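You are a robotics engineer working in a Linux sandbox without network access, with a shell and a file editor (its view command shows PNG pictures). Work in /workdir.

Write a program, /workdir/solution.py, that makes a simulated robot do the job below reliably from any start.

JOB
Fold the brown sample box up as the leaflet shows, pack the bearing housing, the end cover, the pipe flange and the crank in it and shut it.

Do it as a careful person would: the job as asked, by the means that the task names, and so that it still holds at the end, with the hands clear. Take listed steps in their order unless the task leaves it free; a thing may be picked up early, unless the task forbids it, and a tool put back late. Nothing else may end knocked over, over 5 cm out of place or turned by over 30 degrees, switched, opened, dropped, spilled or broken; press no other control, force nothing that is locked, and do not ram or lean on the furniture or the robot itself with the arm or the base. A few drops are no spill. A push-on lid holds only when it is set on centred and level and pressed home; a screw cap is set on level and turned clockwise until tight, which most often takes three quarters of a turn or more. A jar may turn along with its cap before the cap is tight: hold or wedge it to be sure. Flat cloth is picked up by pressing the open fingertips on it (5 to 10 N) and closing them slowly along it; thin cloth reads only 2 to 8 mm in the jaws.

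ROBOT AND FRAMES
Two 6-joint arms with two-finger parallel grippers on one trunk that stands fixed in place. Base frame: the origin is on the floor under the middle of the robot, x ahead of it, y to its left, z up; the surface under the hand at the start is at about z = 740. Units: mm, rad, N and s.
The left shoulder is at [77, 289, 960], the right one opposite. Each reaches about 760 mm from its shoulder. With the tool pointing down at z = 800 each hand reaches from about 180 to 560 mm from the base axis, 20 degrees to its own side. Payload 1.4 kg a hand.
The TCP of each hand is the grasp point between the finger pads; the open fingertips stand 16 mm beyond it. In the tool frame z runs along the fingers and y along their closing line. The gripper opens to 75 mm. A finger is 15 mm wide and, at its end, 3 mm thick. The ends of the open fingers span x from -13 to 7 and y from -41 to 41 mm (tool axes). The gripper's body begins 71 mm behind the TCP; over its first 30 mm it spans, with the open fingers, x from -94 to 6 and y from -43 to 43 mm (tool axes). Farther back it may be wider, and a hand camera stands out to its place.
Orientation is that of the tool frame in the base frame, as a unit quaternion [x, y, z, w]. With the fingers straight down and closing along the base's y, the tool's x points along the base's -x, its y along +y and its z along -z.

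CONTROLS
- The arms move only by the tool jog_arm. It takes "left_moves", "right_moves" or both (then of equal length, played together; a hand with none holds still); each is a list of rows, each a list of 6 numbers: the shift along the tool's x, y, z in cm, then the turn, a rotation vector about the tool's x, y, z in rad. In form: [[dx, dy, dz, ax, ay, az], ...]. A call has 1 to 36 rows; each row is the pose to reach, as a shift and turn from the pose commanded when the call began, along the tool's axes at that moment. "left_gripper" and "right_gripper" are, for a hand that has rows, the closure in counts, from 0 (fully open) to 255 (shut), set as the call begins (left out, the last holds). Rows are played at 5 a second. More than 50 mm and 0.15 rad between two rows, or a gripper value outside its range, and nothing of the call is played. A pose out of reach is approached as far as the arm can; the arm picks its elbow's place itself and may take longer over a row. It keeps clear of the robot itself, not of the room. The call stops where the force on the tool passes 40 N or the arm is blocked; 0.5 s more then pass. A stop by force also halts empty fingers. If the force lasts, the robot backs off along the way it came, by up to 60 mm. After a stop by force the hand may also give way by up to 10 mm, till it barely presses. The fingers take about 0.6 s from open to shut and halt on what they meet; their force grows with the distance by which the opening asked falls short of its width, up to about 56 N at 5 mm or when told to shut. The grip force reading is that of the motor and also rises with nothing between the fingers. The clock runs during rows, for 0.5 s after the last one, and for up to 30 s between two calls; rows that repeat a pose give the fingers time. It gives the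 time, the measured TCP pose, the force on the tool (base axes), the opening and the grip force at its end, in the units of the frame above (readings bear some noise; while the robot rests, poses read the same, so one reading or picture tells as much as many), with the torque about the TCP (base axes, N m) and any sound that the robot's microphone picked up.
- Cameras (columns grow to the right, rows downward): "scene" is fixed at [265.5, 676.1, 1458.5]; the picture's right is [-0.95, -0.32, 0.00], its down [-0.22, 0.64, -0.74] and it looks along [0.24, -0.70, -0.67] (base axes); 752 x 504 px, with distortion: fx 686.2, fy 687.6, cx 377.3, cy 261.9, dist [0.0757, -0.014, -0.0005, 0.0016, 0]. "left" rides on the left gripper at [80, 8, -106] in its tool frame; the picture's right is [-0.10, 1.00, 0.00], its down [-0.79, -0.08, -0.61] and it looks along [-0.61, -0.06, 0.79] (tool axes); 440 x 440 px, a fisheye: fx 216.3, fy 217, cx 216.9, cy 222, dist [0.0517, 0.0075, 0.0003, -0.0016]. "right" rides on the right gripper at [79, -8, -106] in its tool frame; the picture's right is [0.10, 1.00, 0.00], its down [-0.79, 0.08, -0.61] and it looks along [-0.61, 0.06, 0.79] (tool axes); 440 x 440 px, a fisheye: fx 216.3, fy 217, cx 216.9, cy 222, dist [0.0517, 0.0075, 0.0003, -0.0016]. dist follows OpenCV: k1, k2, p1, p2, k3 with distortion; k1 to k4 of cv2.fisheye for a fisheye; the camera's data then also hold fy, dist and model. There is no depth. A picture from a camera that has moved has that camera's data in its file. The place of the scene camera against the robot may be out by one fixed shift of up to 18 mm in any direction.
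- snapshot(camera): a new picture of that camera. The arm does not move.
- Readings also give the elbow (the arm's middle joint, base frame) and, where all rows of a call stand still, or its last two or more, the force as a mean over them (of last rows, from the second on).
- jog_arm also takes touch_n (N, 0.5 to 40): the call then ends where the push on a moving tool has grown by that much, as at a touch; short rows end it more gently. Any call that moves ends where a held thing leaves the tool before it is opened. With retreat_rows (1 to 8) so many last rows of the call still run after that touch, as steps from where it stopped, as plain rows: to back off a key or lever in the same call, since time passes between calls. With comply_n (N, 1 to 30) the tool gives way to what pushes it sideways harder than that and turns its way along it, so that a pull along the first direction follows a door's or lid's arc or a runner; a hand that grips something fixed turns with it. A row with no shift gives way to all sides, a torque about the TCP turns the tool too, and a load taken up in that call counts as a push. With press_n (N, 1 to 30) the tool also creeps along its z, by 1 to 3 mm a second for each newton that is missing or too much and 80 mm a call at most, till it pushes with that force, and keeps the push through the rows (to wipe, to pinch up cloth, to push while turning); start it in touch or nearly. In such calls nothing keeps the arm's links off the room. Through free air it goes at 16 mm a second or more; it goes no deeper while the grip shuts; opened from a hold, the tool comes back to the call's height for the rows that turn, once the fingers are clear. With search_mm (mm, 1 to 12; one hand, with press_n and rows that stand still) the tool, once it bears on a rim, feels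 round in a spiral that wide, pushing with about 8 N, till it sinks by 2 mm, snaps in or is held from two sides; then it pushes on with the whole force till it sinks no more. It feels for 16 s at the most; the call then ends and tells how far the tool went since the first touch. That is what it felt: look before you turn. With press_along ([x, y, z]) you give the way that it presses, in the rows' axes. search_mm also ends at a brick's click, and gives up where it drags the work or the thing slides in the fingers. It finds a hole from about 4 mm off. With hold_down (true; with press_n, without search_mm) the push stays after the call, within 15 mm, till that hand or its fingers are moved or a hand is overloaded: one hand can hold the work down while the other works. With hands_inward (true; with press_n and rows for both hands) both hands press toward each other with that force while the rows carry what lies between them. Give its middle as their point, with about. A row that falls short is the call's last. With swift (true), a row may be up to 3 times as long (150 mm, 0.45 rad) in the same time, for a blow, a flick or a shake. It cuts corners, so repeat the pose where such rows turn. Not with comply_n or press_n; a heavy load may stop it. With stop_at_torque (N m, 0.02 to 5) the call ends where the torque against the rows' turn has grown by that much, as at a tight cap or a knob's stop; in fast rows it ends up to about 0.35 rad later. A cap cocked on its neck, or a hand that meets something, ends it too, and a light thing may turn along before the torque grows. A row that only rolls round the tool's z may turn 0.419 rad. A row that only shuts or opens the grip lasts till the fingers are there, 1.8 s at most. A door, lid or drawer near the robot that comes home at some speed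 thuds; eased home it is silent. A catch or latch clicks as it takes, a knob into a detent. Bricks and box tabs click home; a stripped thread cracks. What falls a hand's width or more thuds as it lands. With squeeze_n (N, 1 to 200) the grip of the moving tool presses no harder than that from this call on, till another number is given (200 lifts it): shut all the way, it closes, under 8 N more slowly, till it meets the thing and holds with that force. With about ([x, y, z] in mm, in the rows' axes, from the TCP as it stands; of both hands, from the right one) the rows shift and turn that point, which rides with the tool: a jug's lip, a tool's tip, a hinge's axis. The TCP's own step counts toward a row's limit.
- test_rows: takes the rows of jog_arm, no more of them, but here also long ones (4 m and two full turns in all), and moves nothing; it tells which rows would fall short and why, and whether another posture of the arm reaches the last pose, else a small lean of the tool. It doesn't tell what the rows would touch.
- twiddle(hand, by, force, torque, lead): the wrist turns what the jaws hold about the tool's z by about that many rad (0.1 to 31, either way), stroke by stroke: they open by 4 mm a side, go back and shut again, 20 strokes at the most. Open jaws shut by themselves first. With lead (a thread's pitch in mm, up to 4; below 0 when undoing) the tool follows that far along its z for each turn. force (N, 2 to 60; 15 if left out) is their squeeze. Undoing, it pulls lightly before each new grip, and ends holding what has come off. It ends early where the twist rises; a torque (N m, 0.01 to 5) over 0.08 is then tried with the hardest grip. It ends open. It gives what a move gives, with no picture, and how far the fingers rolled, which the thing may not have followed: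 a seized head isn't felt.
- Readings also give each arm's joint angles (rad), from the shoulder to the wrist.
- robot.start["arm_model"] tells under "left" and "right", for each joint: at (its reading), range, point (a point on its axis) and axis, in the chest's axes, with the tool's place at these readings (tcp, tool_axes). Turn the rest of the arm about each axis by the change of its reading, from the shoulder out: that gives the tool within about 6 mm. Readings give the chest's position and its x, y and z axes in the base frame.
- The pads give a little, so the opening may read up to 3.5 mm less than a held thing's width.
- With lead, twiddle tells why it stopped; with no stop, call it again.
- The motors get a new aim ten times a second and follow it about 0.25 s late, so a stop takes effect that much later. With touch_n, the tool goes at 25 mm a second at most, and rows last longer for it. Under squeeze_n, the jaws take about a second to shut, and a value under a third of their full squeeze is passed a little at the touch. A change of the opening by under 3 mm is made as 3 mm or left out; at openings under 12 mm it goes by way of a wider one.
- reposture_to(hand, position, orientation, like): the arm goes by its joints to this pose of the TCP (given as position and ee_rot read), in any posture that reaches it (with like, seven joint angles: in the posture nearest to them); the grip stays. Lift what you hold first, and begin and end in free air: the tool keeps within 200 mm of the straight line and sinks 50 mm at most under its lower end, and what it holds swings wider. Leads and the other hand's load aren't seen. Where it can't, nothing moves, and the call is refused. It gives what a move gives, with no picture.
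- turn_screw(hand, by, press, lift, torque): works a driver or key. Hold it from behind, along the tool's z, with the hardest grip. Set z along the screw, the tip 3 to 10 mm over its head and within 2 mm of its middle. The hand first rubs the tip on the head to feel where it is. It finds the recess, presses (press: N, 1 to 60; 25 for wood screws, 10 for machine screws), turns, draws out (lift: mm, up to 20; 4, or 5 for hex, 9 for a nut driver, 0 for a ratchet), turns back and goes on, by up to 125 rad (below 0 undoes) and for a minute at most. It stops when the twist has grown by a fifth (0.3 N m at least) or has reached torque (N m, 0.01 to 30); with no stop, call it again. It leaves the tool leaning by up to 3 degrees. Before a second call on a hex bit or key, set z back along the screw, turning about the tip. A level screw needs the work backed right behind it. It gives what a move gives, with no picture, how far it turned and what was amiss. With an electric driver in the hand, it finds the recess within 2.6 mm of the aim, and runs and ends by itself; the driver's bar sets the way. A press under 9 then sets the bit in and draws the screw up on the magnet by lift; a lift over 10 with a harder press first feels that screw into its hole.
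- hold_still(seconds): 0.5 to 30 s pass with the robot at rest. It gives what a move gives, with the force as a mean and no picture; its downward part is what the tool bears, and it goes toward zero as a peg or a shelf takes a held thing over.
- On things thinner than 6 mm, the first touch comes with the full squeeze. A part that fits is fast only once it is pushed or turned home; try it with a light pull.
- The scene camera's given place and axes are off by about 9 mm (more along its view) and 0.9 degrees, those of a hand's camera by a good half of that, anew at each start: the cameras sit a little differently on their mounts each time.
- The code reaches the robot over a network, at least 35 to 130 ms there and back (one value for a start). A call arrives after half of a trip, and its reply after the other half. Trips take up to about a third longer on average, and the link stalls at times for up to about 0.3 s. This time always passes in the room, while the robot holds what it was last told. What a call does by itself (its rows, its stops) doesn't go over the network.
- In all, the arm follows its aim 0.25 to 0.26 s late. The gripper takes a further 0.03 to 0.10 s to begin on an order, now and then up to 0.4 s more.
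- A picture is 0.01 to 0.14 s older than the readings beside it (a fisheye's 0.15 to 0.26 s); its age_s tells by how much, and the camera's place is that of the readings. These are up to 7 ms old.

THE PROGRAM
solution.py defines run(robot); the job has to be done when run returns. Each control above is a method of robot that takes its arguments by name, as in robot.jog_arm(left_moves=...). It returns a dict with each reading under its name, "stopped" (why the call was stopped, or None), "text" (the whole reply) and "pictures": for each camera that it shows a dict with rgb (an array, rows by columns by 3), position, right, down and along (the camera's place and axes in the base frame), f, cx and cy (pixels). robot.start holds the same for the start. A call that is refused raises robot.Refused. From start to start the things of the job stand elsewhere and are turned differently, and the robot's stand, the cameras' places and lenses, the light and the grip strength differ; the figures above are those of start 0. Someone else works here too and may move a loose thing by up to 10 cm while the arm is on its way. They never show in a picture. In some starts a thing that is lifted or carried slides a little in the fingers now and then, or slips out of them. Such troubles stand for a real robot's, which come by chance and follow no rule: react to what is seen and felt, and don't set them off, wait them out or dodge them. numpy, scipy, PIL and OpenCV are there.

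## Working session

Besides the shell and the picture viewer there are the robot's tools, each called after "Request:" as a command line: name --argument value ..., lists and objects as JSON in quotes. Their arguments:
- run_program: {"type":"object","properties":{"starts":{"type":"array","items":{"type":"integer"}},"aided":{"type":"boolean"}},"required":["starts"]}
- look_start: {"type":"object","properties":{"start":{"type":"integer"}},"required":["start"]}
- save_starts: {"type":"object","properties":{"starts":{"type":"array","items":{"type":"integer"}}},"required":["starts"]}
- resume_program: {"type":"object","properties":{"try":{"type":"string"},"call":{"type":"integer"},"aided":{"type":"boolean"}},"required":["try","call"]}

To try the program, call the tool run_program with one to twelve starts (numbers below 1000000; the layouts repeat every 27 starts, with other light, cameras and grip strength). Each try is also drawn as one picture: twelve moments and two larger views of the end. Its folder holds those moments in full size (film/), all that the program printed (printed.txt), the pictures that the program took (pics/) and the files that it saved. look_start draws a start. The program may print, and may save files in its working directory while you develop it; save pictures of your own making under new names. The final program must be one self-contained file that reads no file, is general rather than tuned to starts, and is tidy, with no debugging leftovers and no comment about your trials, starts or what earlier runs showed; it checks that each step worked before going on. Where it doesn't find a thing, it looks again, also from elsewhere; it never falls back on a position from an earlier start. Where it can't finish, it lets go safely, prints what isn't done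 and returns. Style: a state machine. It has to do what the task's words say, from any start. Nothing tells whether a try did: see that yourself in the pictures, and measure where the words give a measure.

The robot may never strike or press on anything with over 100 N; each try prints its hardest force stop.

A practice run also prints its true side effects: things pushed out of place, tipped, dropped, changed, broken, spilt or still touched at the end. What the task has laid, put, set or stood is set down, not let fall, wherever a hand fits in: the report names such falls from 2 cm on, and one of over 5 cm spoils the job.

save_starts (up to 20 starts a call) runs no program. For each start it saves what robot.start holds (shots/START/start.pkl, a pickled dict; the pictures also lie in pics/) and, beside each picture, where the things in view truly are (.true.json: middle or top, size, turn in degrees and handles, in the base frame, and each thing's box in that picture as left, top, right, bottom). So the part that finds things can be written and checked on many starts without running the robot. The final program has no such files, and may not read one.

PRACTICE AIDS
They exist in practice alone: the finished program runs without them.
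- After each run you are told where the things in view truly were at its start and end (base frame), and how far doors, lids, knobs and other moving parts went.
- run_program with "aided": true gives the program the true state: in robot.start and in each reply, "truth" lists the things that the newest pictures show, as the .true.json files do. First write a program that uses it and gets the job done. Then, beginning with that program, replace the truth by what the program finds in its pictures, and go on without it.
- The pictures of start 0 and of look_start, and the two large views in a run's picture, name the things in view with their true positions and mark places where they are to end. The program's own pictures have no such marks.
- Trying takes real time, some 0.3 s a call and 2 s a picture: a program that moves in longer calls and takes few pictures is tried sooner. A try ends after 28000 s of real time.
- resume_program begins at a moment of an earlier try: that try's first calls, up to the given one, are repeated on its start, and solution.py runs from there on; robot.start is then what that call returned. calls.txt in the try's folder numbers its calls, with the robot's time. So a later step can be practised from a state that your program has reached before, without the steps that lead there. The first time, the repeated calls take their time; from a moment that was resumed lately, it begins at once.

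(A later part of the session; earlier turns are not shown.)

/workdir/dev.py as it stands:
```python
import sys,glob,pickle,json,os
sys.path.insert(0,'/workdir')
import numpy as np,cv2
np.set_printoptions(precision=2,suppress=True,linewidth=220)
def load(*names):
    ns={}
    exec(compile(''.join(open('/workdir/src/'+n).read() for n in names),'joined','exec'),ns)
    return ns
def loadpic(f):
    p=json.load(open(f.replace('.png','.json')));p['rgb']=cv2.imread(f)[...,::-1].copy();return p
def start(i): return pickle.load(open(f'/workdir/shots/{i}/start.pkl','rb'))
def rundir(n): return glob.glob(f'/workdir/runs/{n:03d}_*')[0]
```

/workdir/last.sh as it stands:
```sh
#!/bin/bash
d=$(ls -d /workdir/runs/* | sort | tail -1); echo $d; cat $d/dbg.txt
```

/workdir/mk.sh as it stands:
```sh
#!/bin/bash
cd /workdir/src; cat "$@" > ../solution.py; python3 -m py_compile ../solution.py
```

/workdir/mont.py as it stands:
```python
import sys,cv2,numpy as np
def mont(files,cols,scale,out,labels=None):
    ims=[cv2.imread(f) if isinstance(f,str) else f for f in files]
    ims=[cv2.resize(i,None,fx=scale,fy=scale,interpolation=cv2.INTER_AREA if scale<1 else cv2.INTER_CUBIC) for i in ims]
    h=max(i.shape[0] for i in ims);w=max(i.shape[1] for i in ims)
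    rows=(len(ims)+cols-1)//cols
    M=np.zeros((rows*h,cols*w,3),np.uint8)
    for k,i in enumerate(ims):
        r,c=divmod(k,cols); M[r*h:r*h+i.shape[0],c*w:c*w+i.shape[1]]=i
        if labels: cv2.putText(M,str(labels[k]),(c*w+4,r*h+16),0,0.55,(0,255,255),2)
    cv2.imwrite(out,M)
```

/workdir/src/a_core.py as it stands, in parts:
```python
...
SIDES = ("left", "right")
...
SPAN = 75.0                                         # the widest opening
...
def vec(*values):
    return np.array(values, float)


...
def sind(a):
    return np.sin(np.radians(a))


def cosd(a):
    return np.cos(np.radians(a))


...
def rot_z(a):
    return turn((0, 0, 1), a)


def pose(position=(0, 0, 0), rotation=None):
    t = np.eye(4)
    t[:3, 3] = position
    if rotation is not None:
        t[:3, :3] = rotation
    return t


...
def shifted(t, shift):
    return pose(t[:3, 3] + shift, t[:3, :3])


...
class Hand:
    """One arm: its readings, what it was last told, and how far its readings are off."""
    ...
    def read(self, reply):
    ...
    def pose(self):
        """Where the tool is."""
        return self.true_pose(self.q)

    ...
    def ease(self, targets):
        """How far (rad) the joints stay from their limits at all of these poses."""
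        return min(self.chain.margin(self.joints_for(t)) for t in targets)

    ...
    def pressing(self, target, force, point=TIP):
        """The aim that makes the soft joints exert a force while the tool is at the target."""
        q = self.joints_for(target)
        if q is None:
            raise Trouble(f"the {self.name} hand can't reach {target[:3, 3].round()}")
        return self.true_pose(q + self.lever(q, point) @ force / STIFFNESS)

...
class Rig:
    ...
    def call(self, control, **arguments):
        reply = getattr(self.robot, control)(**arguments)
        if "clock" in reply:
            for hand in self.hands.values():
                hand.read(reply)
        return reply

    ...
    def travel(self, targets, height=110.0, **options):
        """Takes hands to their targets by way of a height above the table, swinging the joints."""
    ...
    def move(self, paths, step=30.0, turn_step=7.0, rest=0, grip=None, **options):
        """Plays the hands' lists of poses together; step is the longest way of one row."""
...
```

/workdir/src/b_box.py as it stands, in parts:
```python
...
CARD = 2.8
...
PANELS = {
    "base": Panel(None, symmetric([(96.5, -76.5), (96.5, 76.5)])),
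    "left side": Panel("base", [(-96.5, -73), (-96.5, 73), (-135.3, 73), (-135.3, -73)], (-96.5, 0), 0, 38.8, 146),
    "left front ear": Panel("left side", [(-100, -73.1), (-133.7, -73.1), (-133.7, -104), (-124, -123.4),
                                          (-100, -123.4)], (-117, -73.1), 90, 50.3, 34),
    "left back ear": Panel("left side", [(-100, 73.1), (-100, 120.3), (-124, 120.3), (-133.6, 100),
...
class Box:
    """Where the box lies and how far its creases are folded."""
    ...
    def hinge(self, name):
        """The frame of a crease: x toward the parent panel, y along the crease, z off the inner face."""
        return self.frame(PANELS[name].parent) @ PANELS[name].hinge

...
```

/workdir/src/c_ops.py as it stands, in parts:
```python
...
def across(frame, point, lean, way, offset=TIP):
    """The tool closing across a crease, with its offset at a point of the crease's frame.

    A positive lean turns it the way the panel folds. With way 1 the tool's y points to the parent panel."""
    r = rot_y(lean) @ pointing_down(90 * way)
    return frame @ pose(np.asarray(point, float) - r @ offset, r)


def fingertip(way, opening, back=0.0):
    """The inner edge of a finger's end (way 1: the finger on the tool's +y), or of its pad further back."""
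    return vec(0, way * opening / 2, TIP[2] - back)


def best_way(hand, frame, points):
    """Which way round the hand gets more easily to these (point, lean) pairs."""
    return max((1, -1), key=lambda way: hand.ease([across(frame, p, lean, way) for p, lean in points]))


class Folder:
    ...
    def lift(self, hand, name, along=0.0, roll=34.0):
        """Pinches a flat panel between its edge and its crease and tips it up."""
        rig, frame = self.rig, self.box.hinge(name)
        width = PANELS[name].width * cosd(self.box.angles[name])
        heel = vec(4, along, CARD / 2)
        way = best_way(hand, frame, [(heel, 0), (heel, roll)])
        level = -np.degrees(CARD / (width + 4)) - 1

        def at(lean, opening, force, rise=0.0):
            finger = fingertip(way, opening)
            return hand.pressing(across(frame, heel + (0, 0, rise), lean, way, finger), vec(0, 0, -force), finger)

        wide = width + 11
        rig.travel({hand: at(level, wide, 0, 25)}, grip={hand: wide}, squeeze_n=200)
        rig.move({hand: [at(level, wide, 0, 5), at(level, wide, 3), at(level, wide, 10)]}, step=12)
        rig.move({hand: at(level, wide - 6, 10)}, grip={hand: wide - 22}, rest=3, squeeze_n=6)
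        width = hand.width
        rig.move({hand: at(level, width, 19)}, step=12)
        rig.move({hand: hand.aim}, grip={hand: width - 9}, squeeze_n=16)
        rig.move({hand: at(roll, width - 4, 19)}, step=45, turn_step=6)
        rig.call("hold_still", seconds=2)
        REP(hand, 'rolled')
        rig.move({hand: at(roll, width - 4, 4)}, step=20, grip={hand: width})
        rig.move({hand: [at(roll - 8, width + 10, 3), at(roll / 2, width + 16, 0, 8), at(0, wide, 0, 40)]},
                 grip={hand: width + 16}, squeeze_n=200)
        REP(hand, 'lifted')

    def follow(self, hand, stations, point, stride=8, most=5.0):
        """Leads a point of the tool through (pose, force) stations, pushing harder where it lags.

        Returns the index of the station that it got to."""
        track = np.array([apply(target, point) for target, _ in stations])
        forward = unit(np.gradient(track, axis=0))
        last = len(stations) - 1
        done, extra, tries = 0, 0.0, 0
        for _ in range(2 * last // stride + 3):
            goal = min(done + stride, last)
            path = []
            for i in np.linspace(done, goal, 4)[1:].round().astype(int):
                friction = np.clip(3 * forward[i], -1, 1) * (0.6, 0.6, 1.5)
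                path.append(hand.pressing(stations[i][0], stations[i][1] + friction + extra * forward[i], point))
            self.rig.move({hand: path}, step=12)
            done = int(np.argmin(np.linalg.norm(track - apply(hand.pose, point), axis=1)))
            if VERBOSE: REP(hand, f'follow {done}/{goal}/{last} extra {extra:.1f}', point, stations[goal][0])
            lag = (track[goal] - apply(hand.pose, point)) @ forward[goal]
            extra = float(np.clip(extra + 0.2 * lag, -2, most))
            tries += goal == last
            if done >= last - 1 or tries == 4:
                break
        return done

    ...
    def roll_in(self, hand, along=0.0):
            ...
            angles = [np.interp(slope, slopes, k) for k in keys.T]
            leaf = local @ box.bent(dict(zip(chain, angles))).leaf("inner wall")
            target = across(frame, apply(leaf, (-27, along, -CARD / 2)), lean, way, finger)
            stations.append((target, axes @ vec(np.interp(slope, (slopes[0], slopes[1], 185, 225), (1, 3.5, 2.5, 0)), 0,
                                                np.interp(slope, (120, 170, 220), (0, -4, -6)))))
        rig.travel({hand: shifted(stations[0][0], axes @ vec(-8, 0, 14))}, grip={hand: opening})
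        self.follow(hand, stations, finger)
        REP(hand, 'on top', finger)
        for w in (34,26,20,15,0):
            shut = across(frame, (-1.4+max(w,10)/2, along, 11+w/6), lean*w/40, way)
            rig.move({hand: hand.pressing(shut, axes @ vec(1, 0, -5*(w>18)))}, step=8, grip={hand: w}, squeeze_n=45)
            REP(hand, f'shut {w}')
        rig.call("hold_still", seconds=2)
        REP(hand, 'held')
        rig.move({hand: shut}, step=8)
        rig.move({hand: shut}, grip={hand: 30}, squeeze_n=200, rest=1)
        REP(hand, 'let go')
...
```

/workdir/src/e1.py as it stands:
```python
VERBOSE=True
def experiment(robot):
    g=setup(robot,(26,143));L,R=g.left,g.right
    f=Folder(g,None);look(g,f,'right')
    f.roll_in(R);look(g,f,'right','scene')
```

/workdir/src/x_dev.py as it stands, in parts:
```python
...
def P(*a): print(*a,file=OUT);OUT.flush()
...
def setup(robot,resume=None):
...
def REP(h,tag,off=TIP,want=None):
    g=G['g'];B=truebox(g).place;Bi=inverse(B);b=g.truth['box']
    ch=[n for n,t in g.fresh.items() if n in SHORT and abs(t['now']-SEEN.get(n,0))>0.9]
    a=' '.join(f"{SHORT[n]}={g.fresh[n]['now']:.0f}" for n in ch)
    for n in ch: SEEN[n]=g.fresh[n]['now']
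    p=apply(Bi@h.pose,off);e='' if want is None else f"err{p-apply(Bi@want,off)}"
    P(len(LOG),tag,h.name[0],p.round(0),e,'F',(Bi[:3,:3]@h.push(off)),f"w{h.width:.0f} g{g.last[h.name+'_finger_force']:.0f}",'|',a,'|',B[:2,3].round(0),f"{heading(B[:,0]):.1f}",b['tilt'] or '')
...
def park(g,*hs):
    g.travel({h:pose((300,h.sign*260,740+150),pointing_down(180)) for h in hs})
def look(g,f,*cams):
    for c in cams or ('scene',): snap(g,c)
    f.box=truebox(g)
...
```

```bash
cd /workdir; ./last.sh | cut -c1-150
```

```text
/workdir/runs/028_start3
146 follow 11/8/36 extra 0.0 r [  1. -62.  60.] err[1.5 7.9 0.6] F [-0.2  0.9 -2.1] w46 g0 | I=21 T=66 F=61 LB=89 RB=80 RF=88 LF=88 LS=90 | [401. -53.
147 follow 22/19/36 extra -1.5 r [  1. -38.  43.] err[ 1.4  5.9 -4.4] F [-0.3  1.2 -2. ] w46 g0 | I=23 T=74 F=83 RF=89 LF=89 | [401. -53.] -1.6 
148 follow 30/30/36 extra -2.0 r [  1. -41.  27.] err[ 0.7  4.1 -2. ] F [-0.2  0.1 -3.3] w46 g0 | T=89 I=29 | [401. -53.] -1.6 
149 follow 33/36/36 extra -2.0 r [  3. -44.  24.] err[2.5 5.2 3.4] F [-0.2  0.2 -6.1] w47 g0 | T=87 I=37 F=84 | [401. -53.] -1.6 
150 follow 34/36/36 extra -0.8 r [  2. -45.  21.] err[2.2 4.2 0.2] F [-0.3 -0.8 -5.7] w47 g1 | I=42 | [401. -53.] -1.6 
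151 follow 36/36/36 extra -0.3 r [  1. -46.  15.] err[ 0.7  3.1 -5.6] F [-0.2 -1.5 -4. ] w47 g1 | T=95 I=39 F=87 | [401. -53.] -1.6 
151 on top r [  1. -46.  15.]  F [-0.2 -1.5 -4. ] w47 g1 |  | [401. -53.] -1.6 
152 shut 34 r [  0. -61.  14.]  F [-0.2  0.4 -3.1] w34 g2 | I=38 T=97 RS=90 | [401. -53.] -1.7 
154 shut 26 r [  0. -65.  13.]  F [-0.3  0.7 -3.2] w25 g5 | I=50 | [401. -53.] -1.7 
156 shut 20 r [  1. -68.  13.]  F [-0.3  0.3 -3.2] w20 g13 | I=61 T=96 F=88 | [401. -50.] -1.5 
157 shut 15 r [  1. -69.  16.]  F [-0.  -0.2 -0.1] w18 g21 | I=72 T=89 | [402. -48.] -1.5 1
158 shut 0 r [  0. -71.  19.]  F [ 0.2 -0.6 -3. ] w14 g43 | I=90 T=78 B=2 | [403. -46.] -1.3 2
159 held r [ -0. -71.  19.]  F [ 0.2 -0.6 -2.9] w13 g41 | I=93 T=76 | [403. -45.] -1.3 2
161 let go r [  1. -72.  19.]  F [ 0.1 -1.1 -2.8] w30 g1 | T=74 I=74 F=86 B=-0 | [403. -47.] -1.3 
162 up r [ -1. -71.  69.]  F [ 0.5 -0.4  1. ] w30 g0 | I=51 T=57 F=52 LF=87 RF=87 | [401. -54.] -1.8 
```

```bash
cd /workdir; python3 - <<'E'
s=open('src/c_ops.py').read()
a=s.index("        for w in (34,26,20,15,0):");b=s.index("""        rig.call("hold_still", seconds=2)
        REP(hand, 'held')""")
s=s[:a]+'''        for w,z,fz in ((34,16,4),(25,10,6),(25,4,8),(25,5,3),(0,5,1)):
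            shut = across(frame, (-1.4+max(w,10)/2, along, z), lean*w/40, way)
            rig.move({hand: hand.pressing(shut, axes @ vec(0.5, 0, -fz))}, step=8, grip={hand: w}, squeeze_n=200)
            REP(hand, f'shut {w}')
'''+s[b:]
open('src/c_ops.py','w').write(s)
E
./mk.sh a_core.py b_box.py c_ops.py x_dev.py e1.py
```

```text
(no output)
```

Request:
resume_program --try "026_start3" --call 143 --aided true

```text
start 3: the program ran to its end; ended at 287 s after 20 calls; force stops 0; side effects: sb is still touched; sb front is still touched; sb inner is still touched; picture: runs/029_start3/film.png
truly, at the start (base frame, mm): brown sample box middle [411.0, -25.0, 741.0], turned -83.0 degrees; bearing housing middle [277.0, 190.0, 751.0], turned -87.0 degrees; brown sample box inside top [413.0, -25.0, 743.0], turned -83.0 degrees; end cover middle [433.0, 278.0, 751.0], turned 3.0 degrees; pipe flange middle [459.0, -294.0, 752.0], turned -11.0 degrees; crank middle [296.0, -242.0, 751.0], turned 163.0 degrees; brown sample box right front ear middle [330.0, -153.0, 741.0], turned to 0.0 degrees (shut 90.0, open 0.0); brown sample box wall top middle [293.0, -40.0, 741.0], turned to 0.0 degrees (shut 90.0, open 0.0); brown sample box inner wall middle [271.0, -43.0, 741.0], turned to 0.0 degrees (shut 90.0, open 0.0); brown sample box front wall middle [316.0, -38.0, 741.0], turned to -0.0 degrees (shut 90.0, open 0.0); brown sample box right side middle [426.0, -140.0, 741.0], turned to 0.0 degrees (shut 90.0, open 0.0); brown sample box left front ear middle [299.0, 77.0, 741.0], turned to 0.0 degrees (shut 90.0, open 0.0); brown sample box left side middle [396.0, 90.0, 741.0], turned to 0.0 degrees (shut 90.0, open 0.0); brown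 sample box right back ear middle [521.0, -127.0, 741.0], turned to 0.0 degrees (shut 90.0, open 0.0); brown sample box back wall middle [507.0, -12.0, 741.0], turned to -0.0 degrees (shut 90.0, open 0.0); brown sample box left back ear middle [491.0, 102.0, 741.0], turned to 0.0 degrees (shut 90.0, open 0.0)
truly, at the end (base frame, mm): brown sample box middle [401.0, -63.0, 759.0], turned -2.0 degrees; bearing housing middle [261.0, 188.0, 751.0], turned -98.0 degrees; brown sample box inside top [401.0, -61.0, 760.0], turned -2.0 degrees; end cover middle [433.0, 278.0, 751.0], turned 3.0 degrees; pipe flange middle [459.0, -294.0, 752.0], turned -11.0 degrees; crank middle [296.0, -242.0, 751.0], turned 163.0 degrees; brown sample box wall top middle [399.0, -133.0, 816.0], turned to 60.6 degrees (shut 90.0, open 0.0); brown sample box inner wall middle [399.0, -116.0, 804.0], turned to 71.9 degrees (shut 90.0, open 0.0); brown sample box front wall middle [398.0, -137.0, 795.0], turned to 80.2 degrees (shut 90.0, open 0.0); brown sample box back wall middle [404.0, 32.0, 742.0], turned to 10.2 degrees (shut 90.0, open 0.0); brown sample box left back ear middle [330.0, 16.0, 762.0], turned to 88.4 degrees (shut 90.0, open 0.0); brown sample box left front ear middle [327.0, -128.0, 794.0], turned to 88.9 degrees (shut 90.0, open 0.0); brown sample box right front ear middle [471.0, -133.0, 794.0], turned to 88.9 degrees (shut 90.0, open 0.0); brown sample box right back ear middle [478.0, 14.0, 762.0], turned to 79.2 degrees (shut 90.0, open 0.0); brown sample box lid middle [407.0, 122.0, 741.0], turned to 2.1 degrees (shut 90.0, open 0.0); brown sample box left side middle [305.0, -55.0, 779.0], turned to 90.4 degrees (shut 90.0, open 0.0)
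truly, parts that move: brown sample box right front ear turns from 90 (shut) to 0 (open) degrees: 0 at the start, 0 to 89.5 on the way, 88.9 at the end; brown sample box wall top turns from 90 (shut) to 0 (open) degrees: 0 at the start, 0 to 97.9 on the way, 60.6 at the end; brown sample box inner wall turns from 90 (shut) to 0 (open) degrees: 0 at the start, 0 to 109.9 on the way, 71.9 at the end; brown sample box front wall turns from 90 (shut) to 0 (open) degrees: -0 at the start, -0 to 90 on the way, 80.2 at the end; brown sample box right side turns from 90 (shut) to 0 (open) degrees: 0 at the start, 0 to 90 on the way, 90 at the end; brown sample box left front ear turns from 90 (shut) to 0 (open) degrees: 0 at the start, 0 to 89.5 on the way, 88.9 at the end; brown sample box left side turns from 90 (shut) to 0 (open) degrees: 0 at the start, 0 to 90.5 on the way, 90.4 at the end; brown sample box right back ear turns from 90 (shut) to 0 (open) degrees: 0 at the start, 0 to 79.5 on the way, 79.2 at the end
```

```bash
cd /workdir; ./last.sh | cut -c1-150
```

```text
/workdir/runs/029_start3
146 follow 11/8/36 extra 0.0 r [  2. -63.  60.] err[1.6 7.4 0.7] F [-0.2  1.  -2.2] w46 g0 | I=20 T=65 F=63 LB=89 RB=80 RF=88 LF=88 LS=90 | [401. -53.
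147 follow 21/19/36 extra -1.4 r [  1. -37.  44.] err[ 0.6  7.5 -3.2] F [-0.2  1.1 -2.1] w46 g0 | I=23 T=74 F=83 LF=89 RF=89 | [401. -53.] -1.6 
148 follow 29/29/36 extra -2.0 r [  1. -40.  28.] err[ 0.9  4.6 -2.5] F [-0.2  0.2 -3. ] w46 g0 | I=27 T=89 | [401. -53.] -1.6 
149 follow 33/36/36 extra -2.0 r [  2. -43.  23.] err[2.  6.3 2.4] F [-0.1 -0.1 -5.5] w47 g0 | I=38 T=87 F=84 | [401. -53.] -1.6 
150 follow 34/36/36 extra -0.8 r [  2. -44.  21.] err[ 1.8  5.2 -0.3] F [-0.2 -1.  -5.4] w47 g1 | I=41 | [401. -53.] -1.6 
151 follow 35/36/36 extra -0.3 r [  2. -45.  19.] err[ 2.   4.9 -2. ] F [-0.3 -1.5 -5.2] w47 g2 | I=43 F=85 | [401. -53.] -1.6 
151 on top r [  2. -45.  19.]  F [-0.3 -1.5 -5.2] w47 g2 |  | [401. -53.] -1.6 
152 shut 34 r [  0. -61.  14.]  F [-0.1  0.1 -2.6] w34 g2 | I=38 T=97 F=88 RS=90 | [401. -53.] -1.7 
154 shut 25 r [  0. -67.  12.]  F [-0.2  0.7 -6.2] w24 g2 | I=53 T=98 | [401. -53.] -1.7 
155 shut 25 r [ -0. -67.   6.]  F [-0.3  0.7 -8. ] w24 g2 | I=58 | [401. -54.] -1.5 
156 shut 25 r [  0. -66.   6.]  F [-0.2  0.6 -2.7] w24 g3 |  | [401. -54.] -1.5 
157 shut 0 r [  0. -73.   8.]  F [-0.1 -0.6 -1.2] w9 g50 | I=110 F=90 T=71 | [403. -47.] -1.7 
158 held r [ -0. -74.   7.]  F [-0.1 -0.3 -1.2] w8 g49 | I=109 | [403. -48.] -2.0 
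160 let go r [ -0. -66.   7.]  F [-0.1 -0.5 -0.2] w30 g1 | I=79 F=85 T=68 | [403. -57.] -2.1 
161 up r [ -0. -61.  58.]  F [-0.1 -0.8  4. ] w30 g2 | T=61 I=74 F=82 B=12 L=2 | [401. -63.] -2.0 14
```

```bash
cd /workdir; cat > src/e1.py <<'E'
VERBOSE=True
def experiment(robot):
    g=setup(robot,(29,158));L,R=g.left,g.right
    f=Folder(g,None);look(g,f,'right');h=R
    p0=h.pose
    for sq in (30,20,14):
        g.move({h:h.aim},grip={h:0},squeeze_n=sq,rest=2);REP(h,f'sq {sq}')
    for N in (8,15,22,28):
        g.move({h:h.pressing(shifted(p0,(0,0,-2)),vec(0,0,-N))},step=10);REP(h,f'press {N}')
    g.move({h:p0},step=15);REP(h,'eased')
    g.move({h:p0},grip={h:60},squeeze_n=200,rest=1);REP(h,'open')
    g.move({h:shifted(p0,(0,0,70))});REP(h,'up')
    P(g.last['text'])
    look(g,f,'right','scene')
E
./mk.sh a_core.py b_box.py c_ops.py x_dev.py e1.py
```

```text
(no output)
```

Request:
resume_program --try "029_start3" --call 158 --aided true

```text
start 3: the program ran to its end; ended at 297 s after 13 calls; force stops 0; side effects: sb is still touched; picture: runs/030_start3/film.png
truly, at the start (base frame, mm): brown sample box middle [411.0, -25.0, 741.0], turned -83.0 degrees; bearing housing middle [277.0, 190.0, 751.0], turned -87.0 degrees; brown sample box inside top [413.0, -25.0, 743.0], turned -83.0 degrees; end cover middle [433.0, 278.0, 751.0], turned 3.0 degrees; pipe flange middle [459.0, -294.0, 752.0], turned -11.0 degrees; crank middle [296.0, -242.0, 751.0], turned 163.0 degrees; brown sample box right front ear middle [330.0, -153.0, 741.0], turned to 0.0 degrees (shut 90.0, open 0.0); brown sample box wall top middle [293.0, -40.0, 741.0], turned to 0.0 degrees (shut 90.0, open 0.0); brown sample box inner wall middle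 [271.0, -43.0, 741.0], turned to 0.0 degrees (shut 90.0, open 0.0); brown sample box front wall middle [316.0, -38.0, 741.0], turned to -0.0 degrees (shut 90.0, open 0.0); brown sample box right side middle [426.0, -140.0, 741.0], turned to 0.0 degrees (shut 90.0, open 0.0); brown sample box left front ear middle [299.0, 77.0, 741.0], turned to 0.0 degrees (shut 90.0, open 0.0); brown sample box left side middle [396.0, 90.0, 741.0], turned to 0.0 degrees (shut 90.0, open 0.0); brown sample box right back ear middle [521.0, -127.0, 741.0], turned to 0.0 degrees (shut 90.0, open 0.0); brown sample box back wall middle [507.0, -12.0, 741.0], turned to -0.0 degrees (shut 90.0, open 0.0); brown sample box left back ear middle [491.0, 102.0, 741.0], turned to 0.0 degrees (shut 90.0, open 0.0)
truly, at the end (base frame, mm): brown sample box middle [403.0, -48.0, 741.0], turned -2.0 degrees; bearing housing middle [261.0, 188.0, 751.0], turned -98.0 degrees; brown sample box inside top [404.0, -46.0, 743.0], turned -2.0 degrees; end cover middle [433.0, 278.0, 751.0], turned 3.0 degrees; pipe flange middle [459.0, -294.0, 752.0], turned -11.0 degrees; crank middle [296.0, -242.0, 751.0], turned 163.0 degrees; brown sample box back wall middle [407.0, 48.0, 741.0], turned to 0.0 degrees (shut 90.0, open 0.0); brown sample box wall top middle [401.0, -122.0, 781.0], turned to 81.9 degrees (shut 90.0, open 0.0); brown sample box inner wall middle [401.0, -118.0, 762.0], turned to 97.0 degrees (shut 90.0, open 0.0); brown sample box front wall middle [401.0, -125.0, 761.0], turned to 89.3 degrees (shut 90.0, open 0.0); brown sample box left back ear middle [332.0, 29.0, 761.0], turned to 88.4 degrees (shut 90.0, open 0.0); brown sample box right back ear middle [481.0, 26.0,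 761.0], turned to 79.2 degrees (shut 90.0, open 0.0); brown sample box left front ear middle [329.0, -119.0, 761.0], turned to 89.5 degrees (shut 90.0, open 0.0); brown sample box right front ear middle [473.0, -124.0, 761.0], turned to 89.5 degrees (shut 90.0, open 0.0); brown sample box left side middle [307.0, -44.0, 761.0], turned to 90.4 degrees (shut 90.0, open 0.0); brown sample box right side middle [500.0, -52.0, 761.0], turned to 90.0 degrees (shut 90.0, open 0.0)
truly, parts that move: brown sample box right front ear turns from 90 (shut) to 0 (open) degrees: 0 at the start, 0 to 89.5 on the way, 89.5 at the end; brown sample box wall top turns from 90 (shut) to 0 (open) degrees: 0 at the start, 0 to 97.9 on the way, 81.9 at the end; brown sample box inner wall turns from 90 (shut) to 0 (open) degrees: 0 at the start, 0 to 109.9 on the way, 97 at the end; brown sample box front wall turns from 90 (shut) to 0 (open) degrees: -0 at the start, -0 to 90 on the way, 89.3 at the end; brown sample box right side turns from 90 (shut) to 0 (open) degrees: 0 at the start, 0 to 90 on the way, 90 at the end; brown sample box left front ear turns from 90 (shut) to 0 (open) degrees: 0 at the start, 0 to 89.5 on the way, 89.5 at the end; brown sample box left side turns from 90 (shut) to 0 (open) degrees: 0 at the start, 0 to 90.5 on the way, 90.4 at the end; brown sample box right back ear turns from 90 (shut) to 0 (open) degrees: 0 at the start, 0 to 79.5 on the way, 79.2 at the end
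```

```bash
cd /workdir; ./last.sh | cut -c1-150 | head -30
```

```text
/workdir/runs/030_start3
160 sq 30 r [  0. -74.   7.]  F [-0.1 -0.3 -1.2] w9 g32 | I=109 F=90 T=71 LB=88 LF=90 RF=90 RB=79 LS=90 RS=90 | [403. -48.] -2.2 
161 sq 20 r [  1. -74.   8.]  F [-0.1 -0.3 -1.4] w9 g22 |  | [403. -48.] -2.2 
162 sq 14 r [  1. -74.   8.]  F [-0.1 -0.3 -1.4] w9 g16 |  | [403. -48.] -2.2 
163 press 8 r [  0. -74.   7.]  F [-0.   0.2 -8.5] w9 g16 |  | [403. -48.] -2.2 
164 press 15 r [  1. -75.   6.]  F [ -0.1   0.3 -15.4] w9 g16 |  | [403. -48.] -2.2 
   SOUND heard click, click
165 press 22 r [  0. -75.   5.]  F [ -0.1   0.2 -21.9] w9 g16 | I=100 T=81 | [403. -48.] -2.2 
166 press 28 r [  1. -75.   0.]  F [ -0.2  -0.1 -25.8] w9 g14 | I=98 T=82 | [404. -48.] -2.2 
167 eased r [  1. -74.   3.]  F [-0.2 -0.2  2. ] w9 g14 |  | [403. -48.] -2.2 
168 open r [ -0. -74.   3.]  F [-0.1 -0.   1.8] w60 g0 | I=97 | [403. -48.] -2.2 
169 up r [ -1. -75.  73.]  F [0.1 0.1 1.7] w60 g0 |  | [403. -48.] -2.2 
clock: 296.2
left_position: [399.9, 7.6, 763.0]
left_ee_rot: [-0.028, 0.995, -0.097, 0.016]
left_contact_force: [-1.0, 1.2, 1.3]
left_moment: [-0.03, 0.06, 0.02]
left_gripper_width: 0.0
left_finger_force: 39.9
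left_joint angles: [0.599, 0.901, 0.0, 1.424, 0.677, 1.433, 0.667]
left_elbow: [246.9, 172.0, 1123.9]
right_position: [398.8, -124.4, 831.1]
right_ee_rot: [-0.004, 1.0, -0.006, -0.016]
right_contact_force: [0.6, -0.5, -2.5]
right_moment: [0.06, -0.07, 0.04]
right_gripper_width: 60.2
right_finger_force: 0.1
right_joint angles: [0.429, 0.717, 0.0, 1.454, 1.004, 1.569, 0.421]
right_elbow: [236.1, -219.0, 1159.2]
right joints allow a turn about the tool's z of: [1.571, -2.618]
```

```bash
cd /workdir
cat > st0.py <<'E'
from dev import *
ns=load('a_core.py','b_box.py','c_ops.py');globals().update({k:v for k,v in ns.items() if not k.startswith('__')})
st=start(3);H={n:Hand(n,st) for n in SIDES}
def op_ease(h,box,name,lean=-18):
    fr=box.hinge(name);w=PANELS[name].width
    best=[]
    for kind in ('lift','sweep'):
        e=-1
        for way in (1,-1):
            try:
                if kind=='lift':
                    f=fingertip(way,w)
                    ps=[h.pressing(across(fr,(4,0,1.4),l,way,f),vec(0,0,-19),f) for l in (-5,34)]+[across(fr,(4,0,40),0,way,f)]
                else:
                    f=fingertip(-way,45)
                    ps=[across(fr,(-w-10,0,25),lean,way,f),across(fr,(-w-10,0,0),lean,way,f),h.pressing(across(fr,(0,0,w-8),lean,way,f),fr[:3,0]*6,f),h.pressing(across(fr,(w-8,0,8),lean,way,f),vec(0,0,-10),f)]
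                e=max(e,h.ease(ps))
            except Trouble: pass
        best.append(e)
    return min(best)
if __name__=='__main__':
  for yaw in (-20,0,20,40,60,90):
    print('yaw',yaw,'(rows: lid y; cols: lid x; cell = LW/RW/flap best ease*100, hand)')
    for Y in (220,150,80,0):
        row=[]
        for X in (300,340,380,420):
            r=rot_z(yaw);box=Box(pose(vec(X,Y,740)-r@vec(0,187,0),r))
            c=[]
            for n in ('left wing','right wing','flap'):
                e={k:op_ease(h,box,n) for k,h in H.items()};k=max(e,key=e.get);c.append(f'{100*e[k]:4.0f}{k[0]}')
            row.append(''.join(c))
        print(f'{Y:5d}',' | '.join(row))
E
python3 st0.py; python3 -c "
from dev import *
s=start(3);print(np.degrees(s['arm_model']['left']['range']))"
```

```text
yaw -20 (rows: lid y; cols: lid x; cell = LW/RW/flap best ease*100, hand)
  220   -5l  34l  77l |    9l  23l  69l |   24l   1l  59l |   40l-100l  46l
  150   10l  27l  85l |   18l  11l  76l |   29l-100l  65l |   42l-100l  52l
   80   39r  16l  86l |   42l -17l  78l |   50l-100l  69l |   40l-100l  55l
    0   70r  11r  62l |   60r -42r  55l |   43r -45r  44l |   18l-100l  21l
yaw 0 (rows: lid y; cols: lid x; cell = LW/RW/flap best ease*100, hand)
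  220    9l  37l  74l |   17l  26l  87l |   28l   7l  80l |   41l-100l  71l
  150   35l  30l  74l |   41l  24l  86l |   49l   1l  77l |   54l-100l  67l
   80   64l  18l  75l |   68l   8l  68l |   57l-100l  59l |   43l-100l  46l
    0   66l -12l  52l |   54l -11l  43l |   40l-100l  29l |   19l-100l -51l
yaw 20 (rows: lid y; cols: lid x; cell = LW/RW/flap best ease*100, hand)
  220   36l  42l  57l |   43l  29l  73l |   53l  16l  79l |   63l  -0l  67l
  150   63l  41l  49l |   70l  26l  66l |   73l   1l  65l |   60l   0l  54l
   80   90l  36l  50l |   79l  18l  60l |   66l -17l  49l |   52l -15l  35l
    0   75l  22l  47l |   67l -39l  37l |   52l -34l  22l |   31l-100l  -6l
yaw 40 (rows: lid y; cols: lid x; cell = LW/RW/flap best ease*100, hand)
  220   58l  53l  32l |   70l  42l  47l |   83l  26l  63l |   72l  -2l  57l
  150   83l  56l  24l |   89l  44l  40l |   84l  28l  57l |   71l  -4l  46l
   80   72l  56l  29l |   72l  43l  44l |   70l  25l  45l |   65l -47l  31l
    0   50r  52l  47l |   46l  36l  37l |   42l   8l  25l |   35l -80l   6l
yaw 60 (rows: lid y; cols: lid x; cell = LW/RW/flap best ease*100, hand)
  220   77l  67l   8l |   84l  58l  23l |   81l  46l  38l |   77l  31l  52l
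  150   70l  74l   9l |   68l  64l  21l |   64l  52l  37l |   59l  37l  44l
   80   51l  78l  33l |   48l  67l  41l |   42l  55l  46l |   34l  39l  32l
    0   43r  76l  62r |   45r  67l  61r |   33r  53l  51r |   17r  34l  20r
yaw 90 (rows: lid y; cols: lid x; cell = LW/RW/flap best ease*100, hand)
  220   62l  71l  16l |   56l  86l  25l |   48l  79l  36l |   38l  70l  50l
  150   46l  69l  41l |   38l  87l  48l |   28l  84l  57l |   10l  74l  45l
   80   30r  71l  70l |   14r  75l  62l |  -19l  67l  49l |  -26l  56l  33l
    0   60r  60l  58r |   52r  52l  45r |   42r  42l  27r |   24r  24l -28r
[[-148.  173.]
 [ -88.  118.]
 [   0.    0.]
 [   2.  175.]
 [ -88.   88.]
 [   2.  178.]
 [-118.  118.]]
```

```bash
cd /workdir; cat geo1.py; cat cam0.py; cat fit0.py; ls v | head -50
```

```text
from cam0 import *
from dev import *
from mont import mont
ims=[]
for i in range(27):
    p=loadpic(f'shots/{i}/pics/000_scene.png');s=0.25
    xs=np.arange(950,0,-1/s);ys=np.arange(750,-750,-1/s)
    Y,X=np.meshgrid(ys,xs);P=np.stack([X,Y,X*0+740],-1)
    uv=project(p,P).astype(np.float32)
    im=cv2.remap(p['rgb'][...,::-1].copy(),uv[...,0],uv[...,1],cv2.INTER_LINEAR)
    px=lambda x,y:(int((750-y)*s),int((950-x)*s))
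    for x in (200,300,600,700): cv2.line(im,px(x,750),px(x,700),(0,255,0),1);cv2.line(im,px(x,-750),px(x,-700),(0,255,0),1)
    cv2.circle(im,px(400,0),int(250*s),(0,255,255),1)
    T=truth(i)
    for n in ('bearing housing','end cover','pipe flange','crank'):
        if n in T: cv2.circle(im,px(*T[n]['centre'][:2]),7,(0,0,255),1)
    ims.append(im)
mont(ims[:15],4,1,'v/m1.png',list(range(15)));mont(ims[15:],4,1,'v/m2.png',list(range(15,27)))
import numpy as np,cv2,pickle,json
from scipy.spatial.transform import Rotation as Rot
def project(p,P,pos=None,R=None):
    if R is None: R=np.array([p['right'],p['down'],p['along']])
    if pos is None: pos=np.array(p['position'])
    Q=(np.asarray(P,float)-pos)@R.T
    d=p['dist']
    if p['model']=='fisheye':
        r=np.hypot(Q[...,0],Q[...,1])+1e-9; th=np.arctan2(r,Q[...,2]); t2=th*th
        s=th*(1+t2*(d[0]+t2*(d[1]+t2*(d[2]+t2*d[3]))))/r
        x,y=Q[...,0]*s,Q[...,1]*s
    else:
        a,b=Q[...,0]/Q[...,2],Q[...,1]/Q[...,2]; r2=a*a+b*b
        k=1+r2*(d[0]+r2*(d[1]+r2*d[4]))
        x=a*k+2*d[2]*a*b+d[3]*(r2+2*a*a); y=b*k+d[2]*(r2+2*b*b)+2*d[3]*a*b
    return np.stack([p['f']*x+p['cx'],p['fy']*y+p['cy']],-1)
def truth(i):
    T={}
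    for c in ['scene','left','right']:
        for t in json.load(open(f'shots/{i}/pics/000_{c}.true.json'))['things']: T[t['name']]=t
    return T
def rect(p,c,yaw,s=3,z=742.7,xr=(-160,160),yr=(-190,320),**k):
    xs=np.arange(xr[0],xr[1],1/s);ys=np.arange(yr[1],yr[0],-1/s)
    X,Y=np.meshgrid(xs,ys);a=np.radians(yaw)
    P=np.stack([c[0]+X*np.cos(a)-Y*np.sin(a),c[1]+X*np.sin(a)+Y*np.cos(a),X*0+z],-1)
    uv=project(p,P,**k).astype(np.float32)
    return cv2.remap(p['rgb'][...,::-1],uv[...,0],uv[...,1],cv2.INTER_CUBIC)
from cam0 import *
from scipy.optimize import least_squares
from scipy.ndimage import map_coordinates,gaussian_filter
import glob,os
np.set_printoptions(precision=1,suppress=True,linewidth=200)
HALF=[(0,291),(77,291),(88.5,259),(93,259),(93,252),(123.5,240),(123.5,159),(117,144),(107,130),(93,121.5),None,(99.5,120),(126,120),(134,103),(134,74),None,(135.5,73),(135.5,-73),None,(134,-74),(134,-106),(126,-124),(99.5,-124),None,(93.5,-125),(92,-159),(71,-159),None,(70,-162),(38,-162),None,(36,-159),(0,-159)]
def samples(H=HALF,step=5):
    P=[];N=[];I=[]
    for k,(a,b) in enumerate(zip(H,H[1:])):
        if a is None or b is None: continue
        a,b=np.array(a,float),np.array(b,float);L=np.linalg.norm(b-a)
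        if L<9: continue
        t=(b-a)/L;n=np.array([-t[1],t[0]])
        for s in np.linspace(3,L-3,max(2,int(L/step))):
            for m in(1,-1):
                P.append((a+s*t)*[m,1]);N.append(n*[m,1]);I.append(k)
    return np.array(P),np.array(N),np.array(I)
def loadpic(f):
    p=json.load(open(f.replace('.png','.json')));p['rgb']=cv2.imread(f)[...,::-1].copy();return p
def fitcam(p,c,yaw,H=HALF,th=2.8):
    P,N,I=samples(H);Rb=Rot.from_euler('z',yaw,degrees=True).as_matrix()
    R0=np.array([p['right'],p['down'],p['along']])@Rb;u,_,v=np.linalg.svd(R0);R0=u@v
    t0=Rb.T@(np.array(p['position'])-[c[0],c[1],740])
    rgb=p['rgb'].astype(float);br=rgb[...,0]-rgb[...,2];lum=rgb.mean(-1)
    x=np.zeros(6)
    def cam(x): return t0+x[:3],R0@Rot.from_rotvec(x[3:]/200).as_matrix().T
    for W in [24,16,10,6,4,3,3]:
        t,R=cam(x)
        z=np.where(((t[:2]-P)*N).sum(1)>0,0.0,th)
        z=z*0+th
        Q=np.c_[P,z];uv=project(p,Q,t,R)
        T=np.c_[-N[:,1],N[:,0],0*z];d=project(p,Q+T,t,R)-uv;d/=np.linalg.norm(d,axis=1)[:,None]
        n=np.c_[d[:,1],-d[:,0]];n*=np.sign(((project(p,Q+np.c_[N,0*z],t,R)-uv)*n).sum(1))[:,None]
        s=np.arange(-W-3,W+3.01,0.25);S=uv[:,None]+s[None,:,None]*n[:,None]
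        B=map_coordinates(br,[S[...,1],S[...,0]],order=1);Lm=map_coordinates(lum,[S[...,1],S[...,0]],order=1)
        B=gaussian_filter(B,(0,2));G=B[:,:-8]-B[:,8:];G[:,:8]=0;G[:,-8:]=0
        k=G.argmax(1);i=np.arange(len(k));kk=np.clip(k+4,12,len(s)-13)
        ok=(G[i,k]>12)&(Lm[i,kk+12]>62)&(B[i,kk+12]<12)
        off=s[k+4];tgt=uv+off[:,None]*n
        def res(x):
            t,R=cam(x);return np.r_[((project(p,Q[ok],t,R)-tgt[ok])*n[ok]).sum(1),x*0.02]
        x=least_squares(res,x,loss='cauchy',f_scale=max(0.4,W/8)).x
    t,R=cam(x);r=res(x)[:-6]
    scale=np.abs(((project(p,Q+np.c_[N,0*z],t,R)-uv)*n).sum(1))
    return dict(pos=Rb@t+[c[0],c[1],740],R=R@Rb.T,r=r,I=I[ok],rmm=-r/np.maximum(scale[ok],.2),P=P[ok],N=N[ok],facing=(((t[:2]-P)*N).sum(1)/t[2])[ok],sc=scale[ok])
if __name__=='__main__':
    out=[];c=(411.3,-25.2);yaw=-82.6;ims=[]
    for f in sorted(glob.glob('runs/004_start3/pics/*.png')):
        p=loadpic(f);F=fitcam(p,c,yaw);R0=np.array([p['right'],p['down'],p['along']])
        print(f[-13:],len(F['r']),np.median(abs(F['r'])).round(2),F['pos']-p['position'],np.degrees(Rot.from_matrix(F['R'].T@R0).as_rotvec()))
        out.append((f,F))
        im=rect(p,c,yaw,s=3,pos=F['pos'],R=F['R']).astype(float)
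        if 'scene' not in f: ims.append(im)
    pickle.dump(out,open('v/fit.pkl','wb'))
    A=np.array(ims);w=(A.mean(-1)>62)[...,None]*1.0
    M=(A*w).sum(0)/np.maximum(w.sum(0),1)
    cv2.imwrite('v/avg.png',M)
a.png
avg.png
b.png
fit.pkl
m1.png
m2.png
```

View /workdir/v/m1.png

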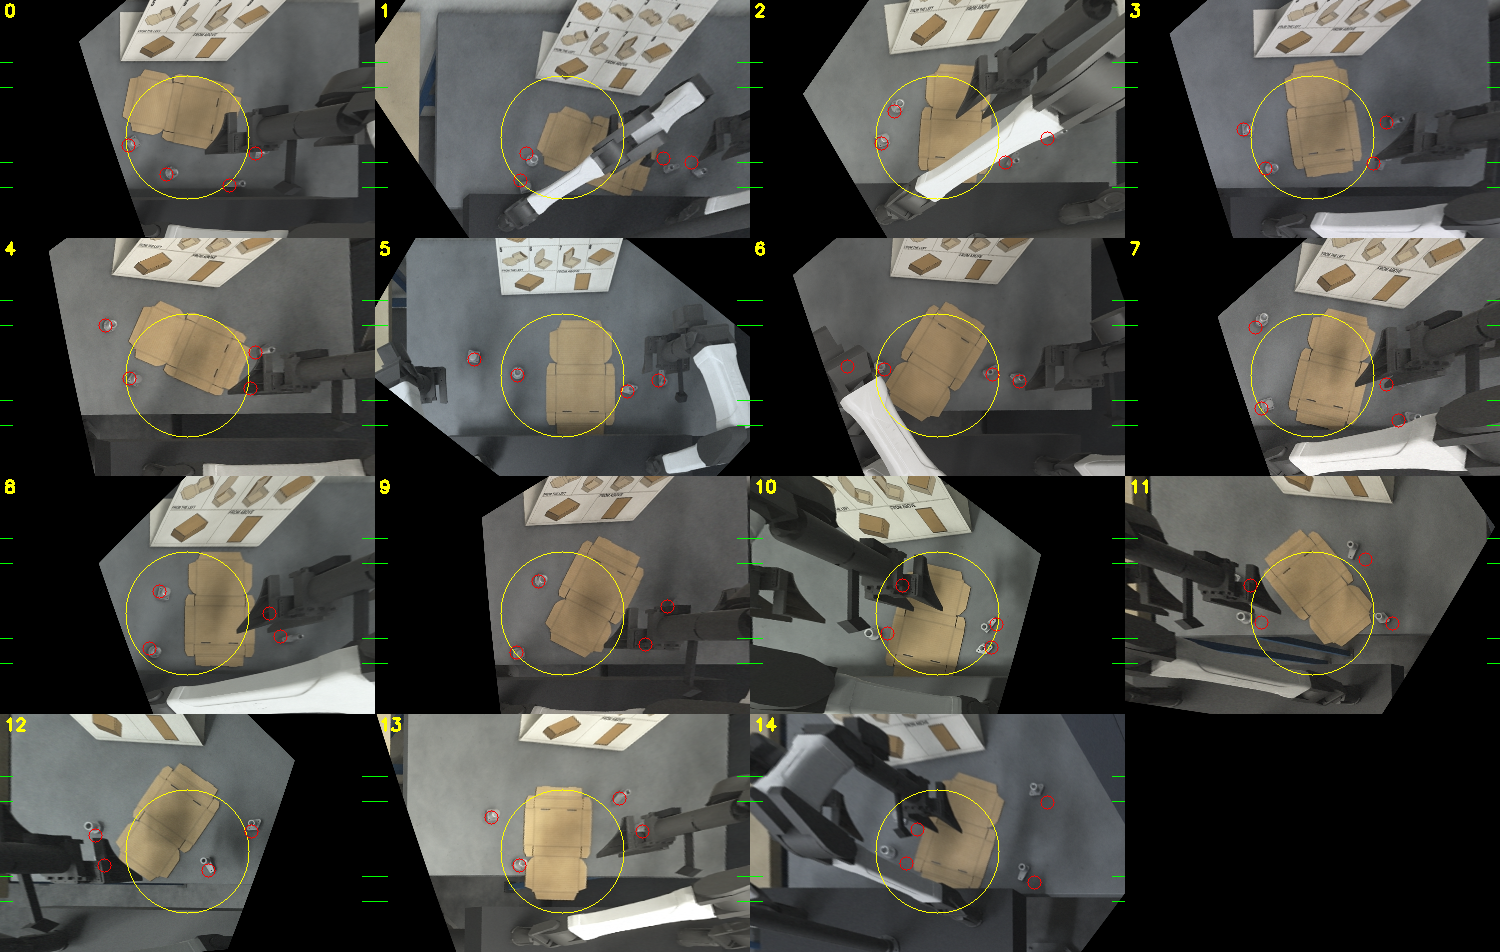

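View /workdir/v/m2.png

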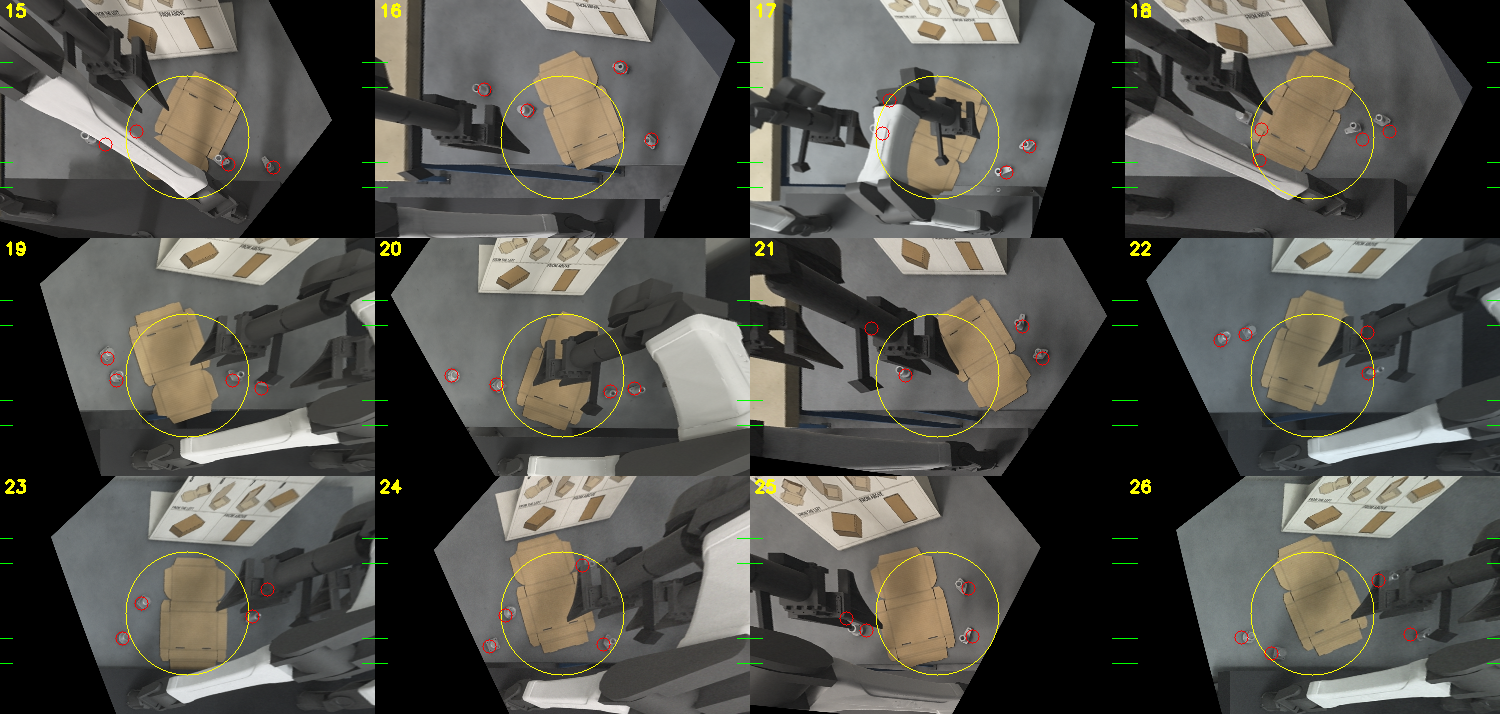

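```bash
cd /workdir
python3 - <<'E'
s=open('src/c_ops.py').read()
a=s.index("    def follow(")
new='''    def pinch_over(self, hand, name, along=0.0, roll=33.0):
        """Folds a panel of the lid right over with one hand: one finger pins the lid, the other turns the panel."""
        rig, frame = self.rig, self.box.hinge(name)
        width = PANELS[name].width
        heel = vec(68 - width, along, CARD / 2)
        way = best_way(hand, frame, [(heel, 0), (heel, roll)])

        def at(lean, opening, force, rise=0.0):
            finger = fingertip(way, opening)
            return hand.pressing(across(frame, heel + (0, 0, rise), lean, way, finger), vec(0, 0, -force), finger)

        def reach(angle):
            """How far the edge is from the heel, along the closing line at the full roll."""
            return (heel[0] + width * cosd(angle)) * cosd(roll) + width * sind(angle) * sind(roll)

        level = -3.0
        rig.travel({hand: at(level, SPAN, 0, 25)}, grip={hand: SPAN}, squeeze_n=200)
        rig.move({hand: [at(level, SPAN, 0, 5), at(level, SPAN, 3), at(level, SPAN, 9)]}, step=12)
        rig.move({hand: at(level, 68, 9)}, grip={hand: 55}, rest=3, squeeze_n=6)
        REP(hand, 'touch')
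        rig.move({hand: at(level, hand.width, 16)}, step=12)
        rig.move({hand: at(12, 66, 16)}, grip={hand: 45}, squeeze_n=10, step=12, turn_step=4)
        REP(hand, 'r12')
        rig.move({hand: [at(22, 62, 16), at(roll, 54, 16)]}, step=12, turn_step=4, rest=5)
        REP(hand, 'rolled')
        rig.move({hand: [at(roll - 8, 72, 12), at(4, 72, 12)]}, grip={hand: 72}, step=15)
        REP(hand, 'back')
        rig.move({hand: at(6, 62, 14)}, grip={hand: 45}, rest=2, squeeze_n=8)
        REP(hand, 'touch')
        rig.move({hand: [at(15, 58, 16), at(25, 50, 16)]}, grip={hand: 30}, squeeze_n=12, step=12, turn_step=4)
        REP(hand, 'r25')
        rig.move({hand: [at(roll, 34, 16)]}, step=12, turn_step=4)
        REP(hand, 'r33')
        for w in (22,16,12):
            rig.move({hand: at(roll, w, 16)}, grip={hand: w}, squeeze_n=20, step=8, rest=1)
            REP(hand, f'w{w}')
        rig.call("hold_still", seconds=4)
        REP(hand, 'peak')
        rig.move({hand: at(roll, 50, 8)}, grip={hand: 50}, squeeze_n=200, step=10)
        REP(hand, 'open')
        rig.move({hand: [at(10, 60, 2), at(0, 60, 0, 50)]}, grip={hand: 60})
        REP(hand, 'done')

'''
s=s[:a]+new+s[a:]
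open('src/c_ops.py','w').write(s)
E
cat > src/e1.py <<'E'
VERBOSE=True
def experiment(robot):
    g=setup(robot,(30,171));L,R=g.left,g.right
    f=Folder(g,None);park(g,L,R);look(g,f,'scene','left')
    for n,al in (('right wing',0),('flap',-20),('left wing',-25)):
        f.pinch_over(L,n,al);park(g,L);look(g,f,'scene','left')
E
./mk.sh a_core.py b_box.py c_ops.py x_dev.py e1.py; tail -2 runs/030_start3/calls.txt
```

```text
170 296.3 s snapshot
171 296.5 s snapshot
```

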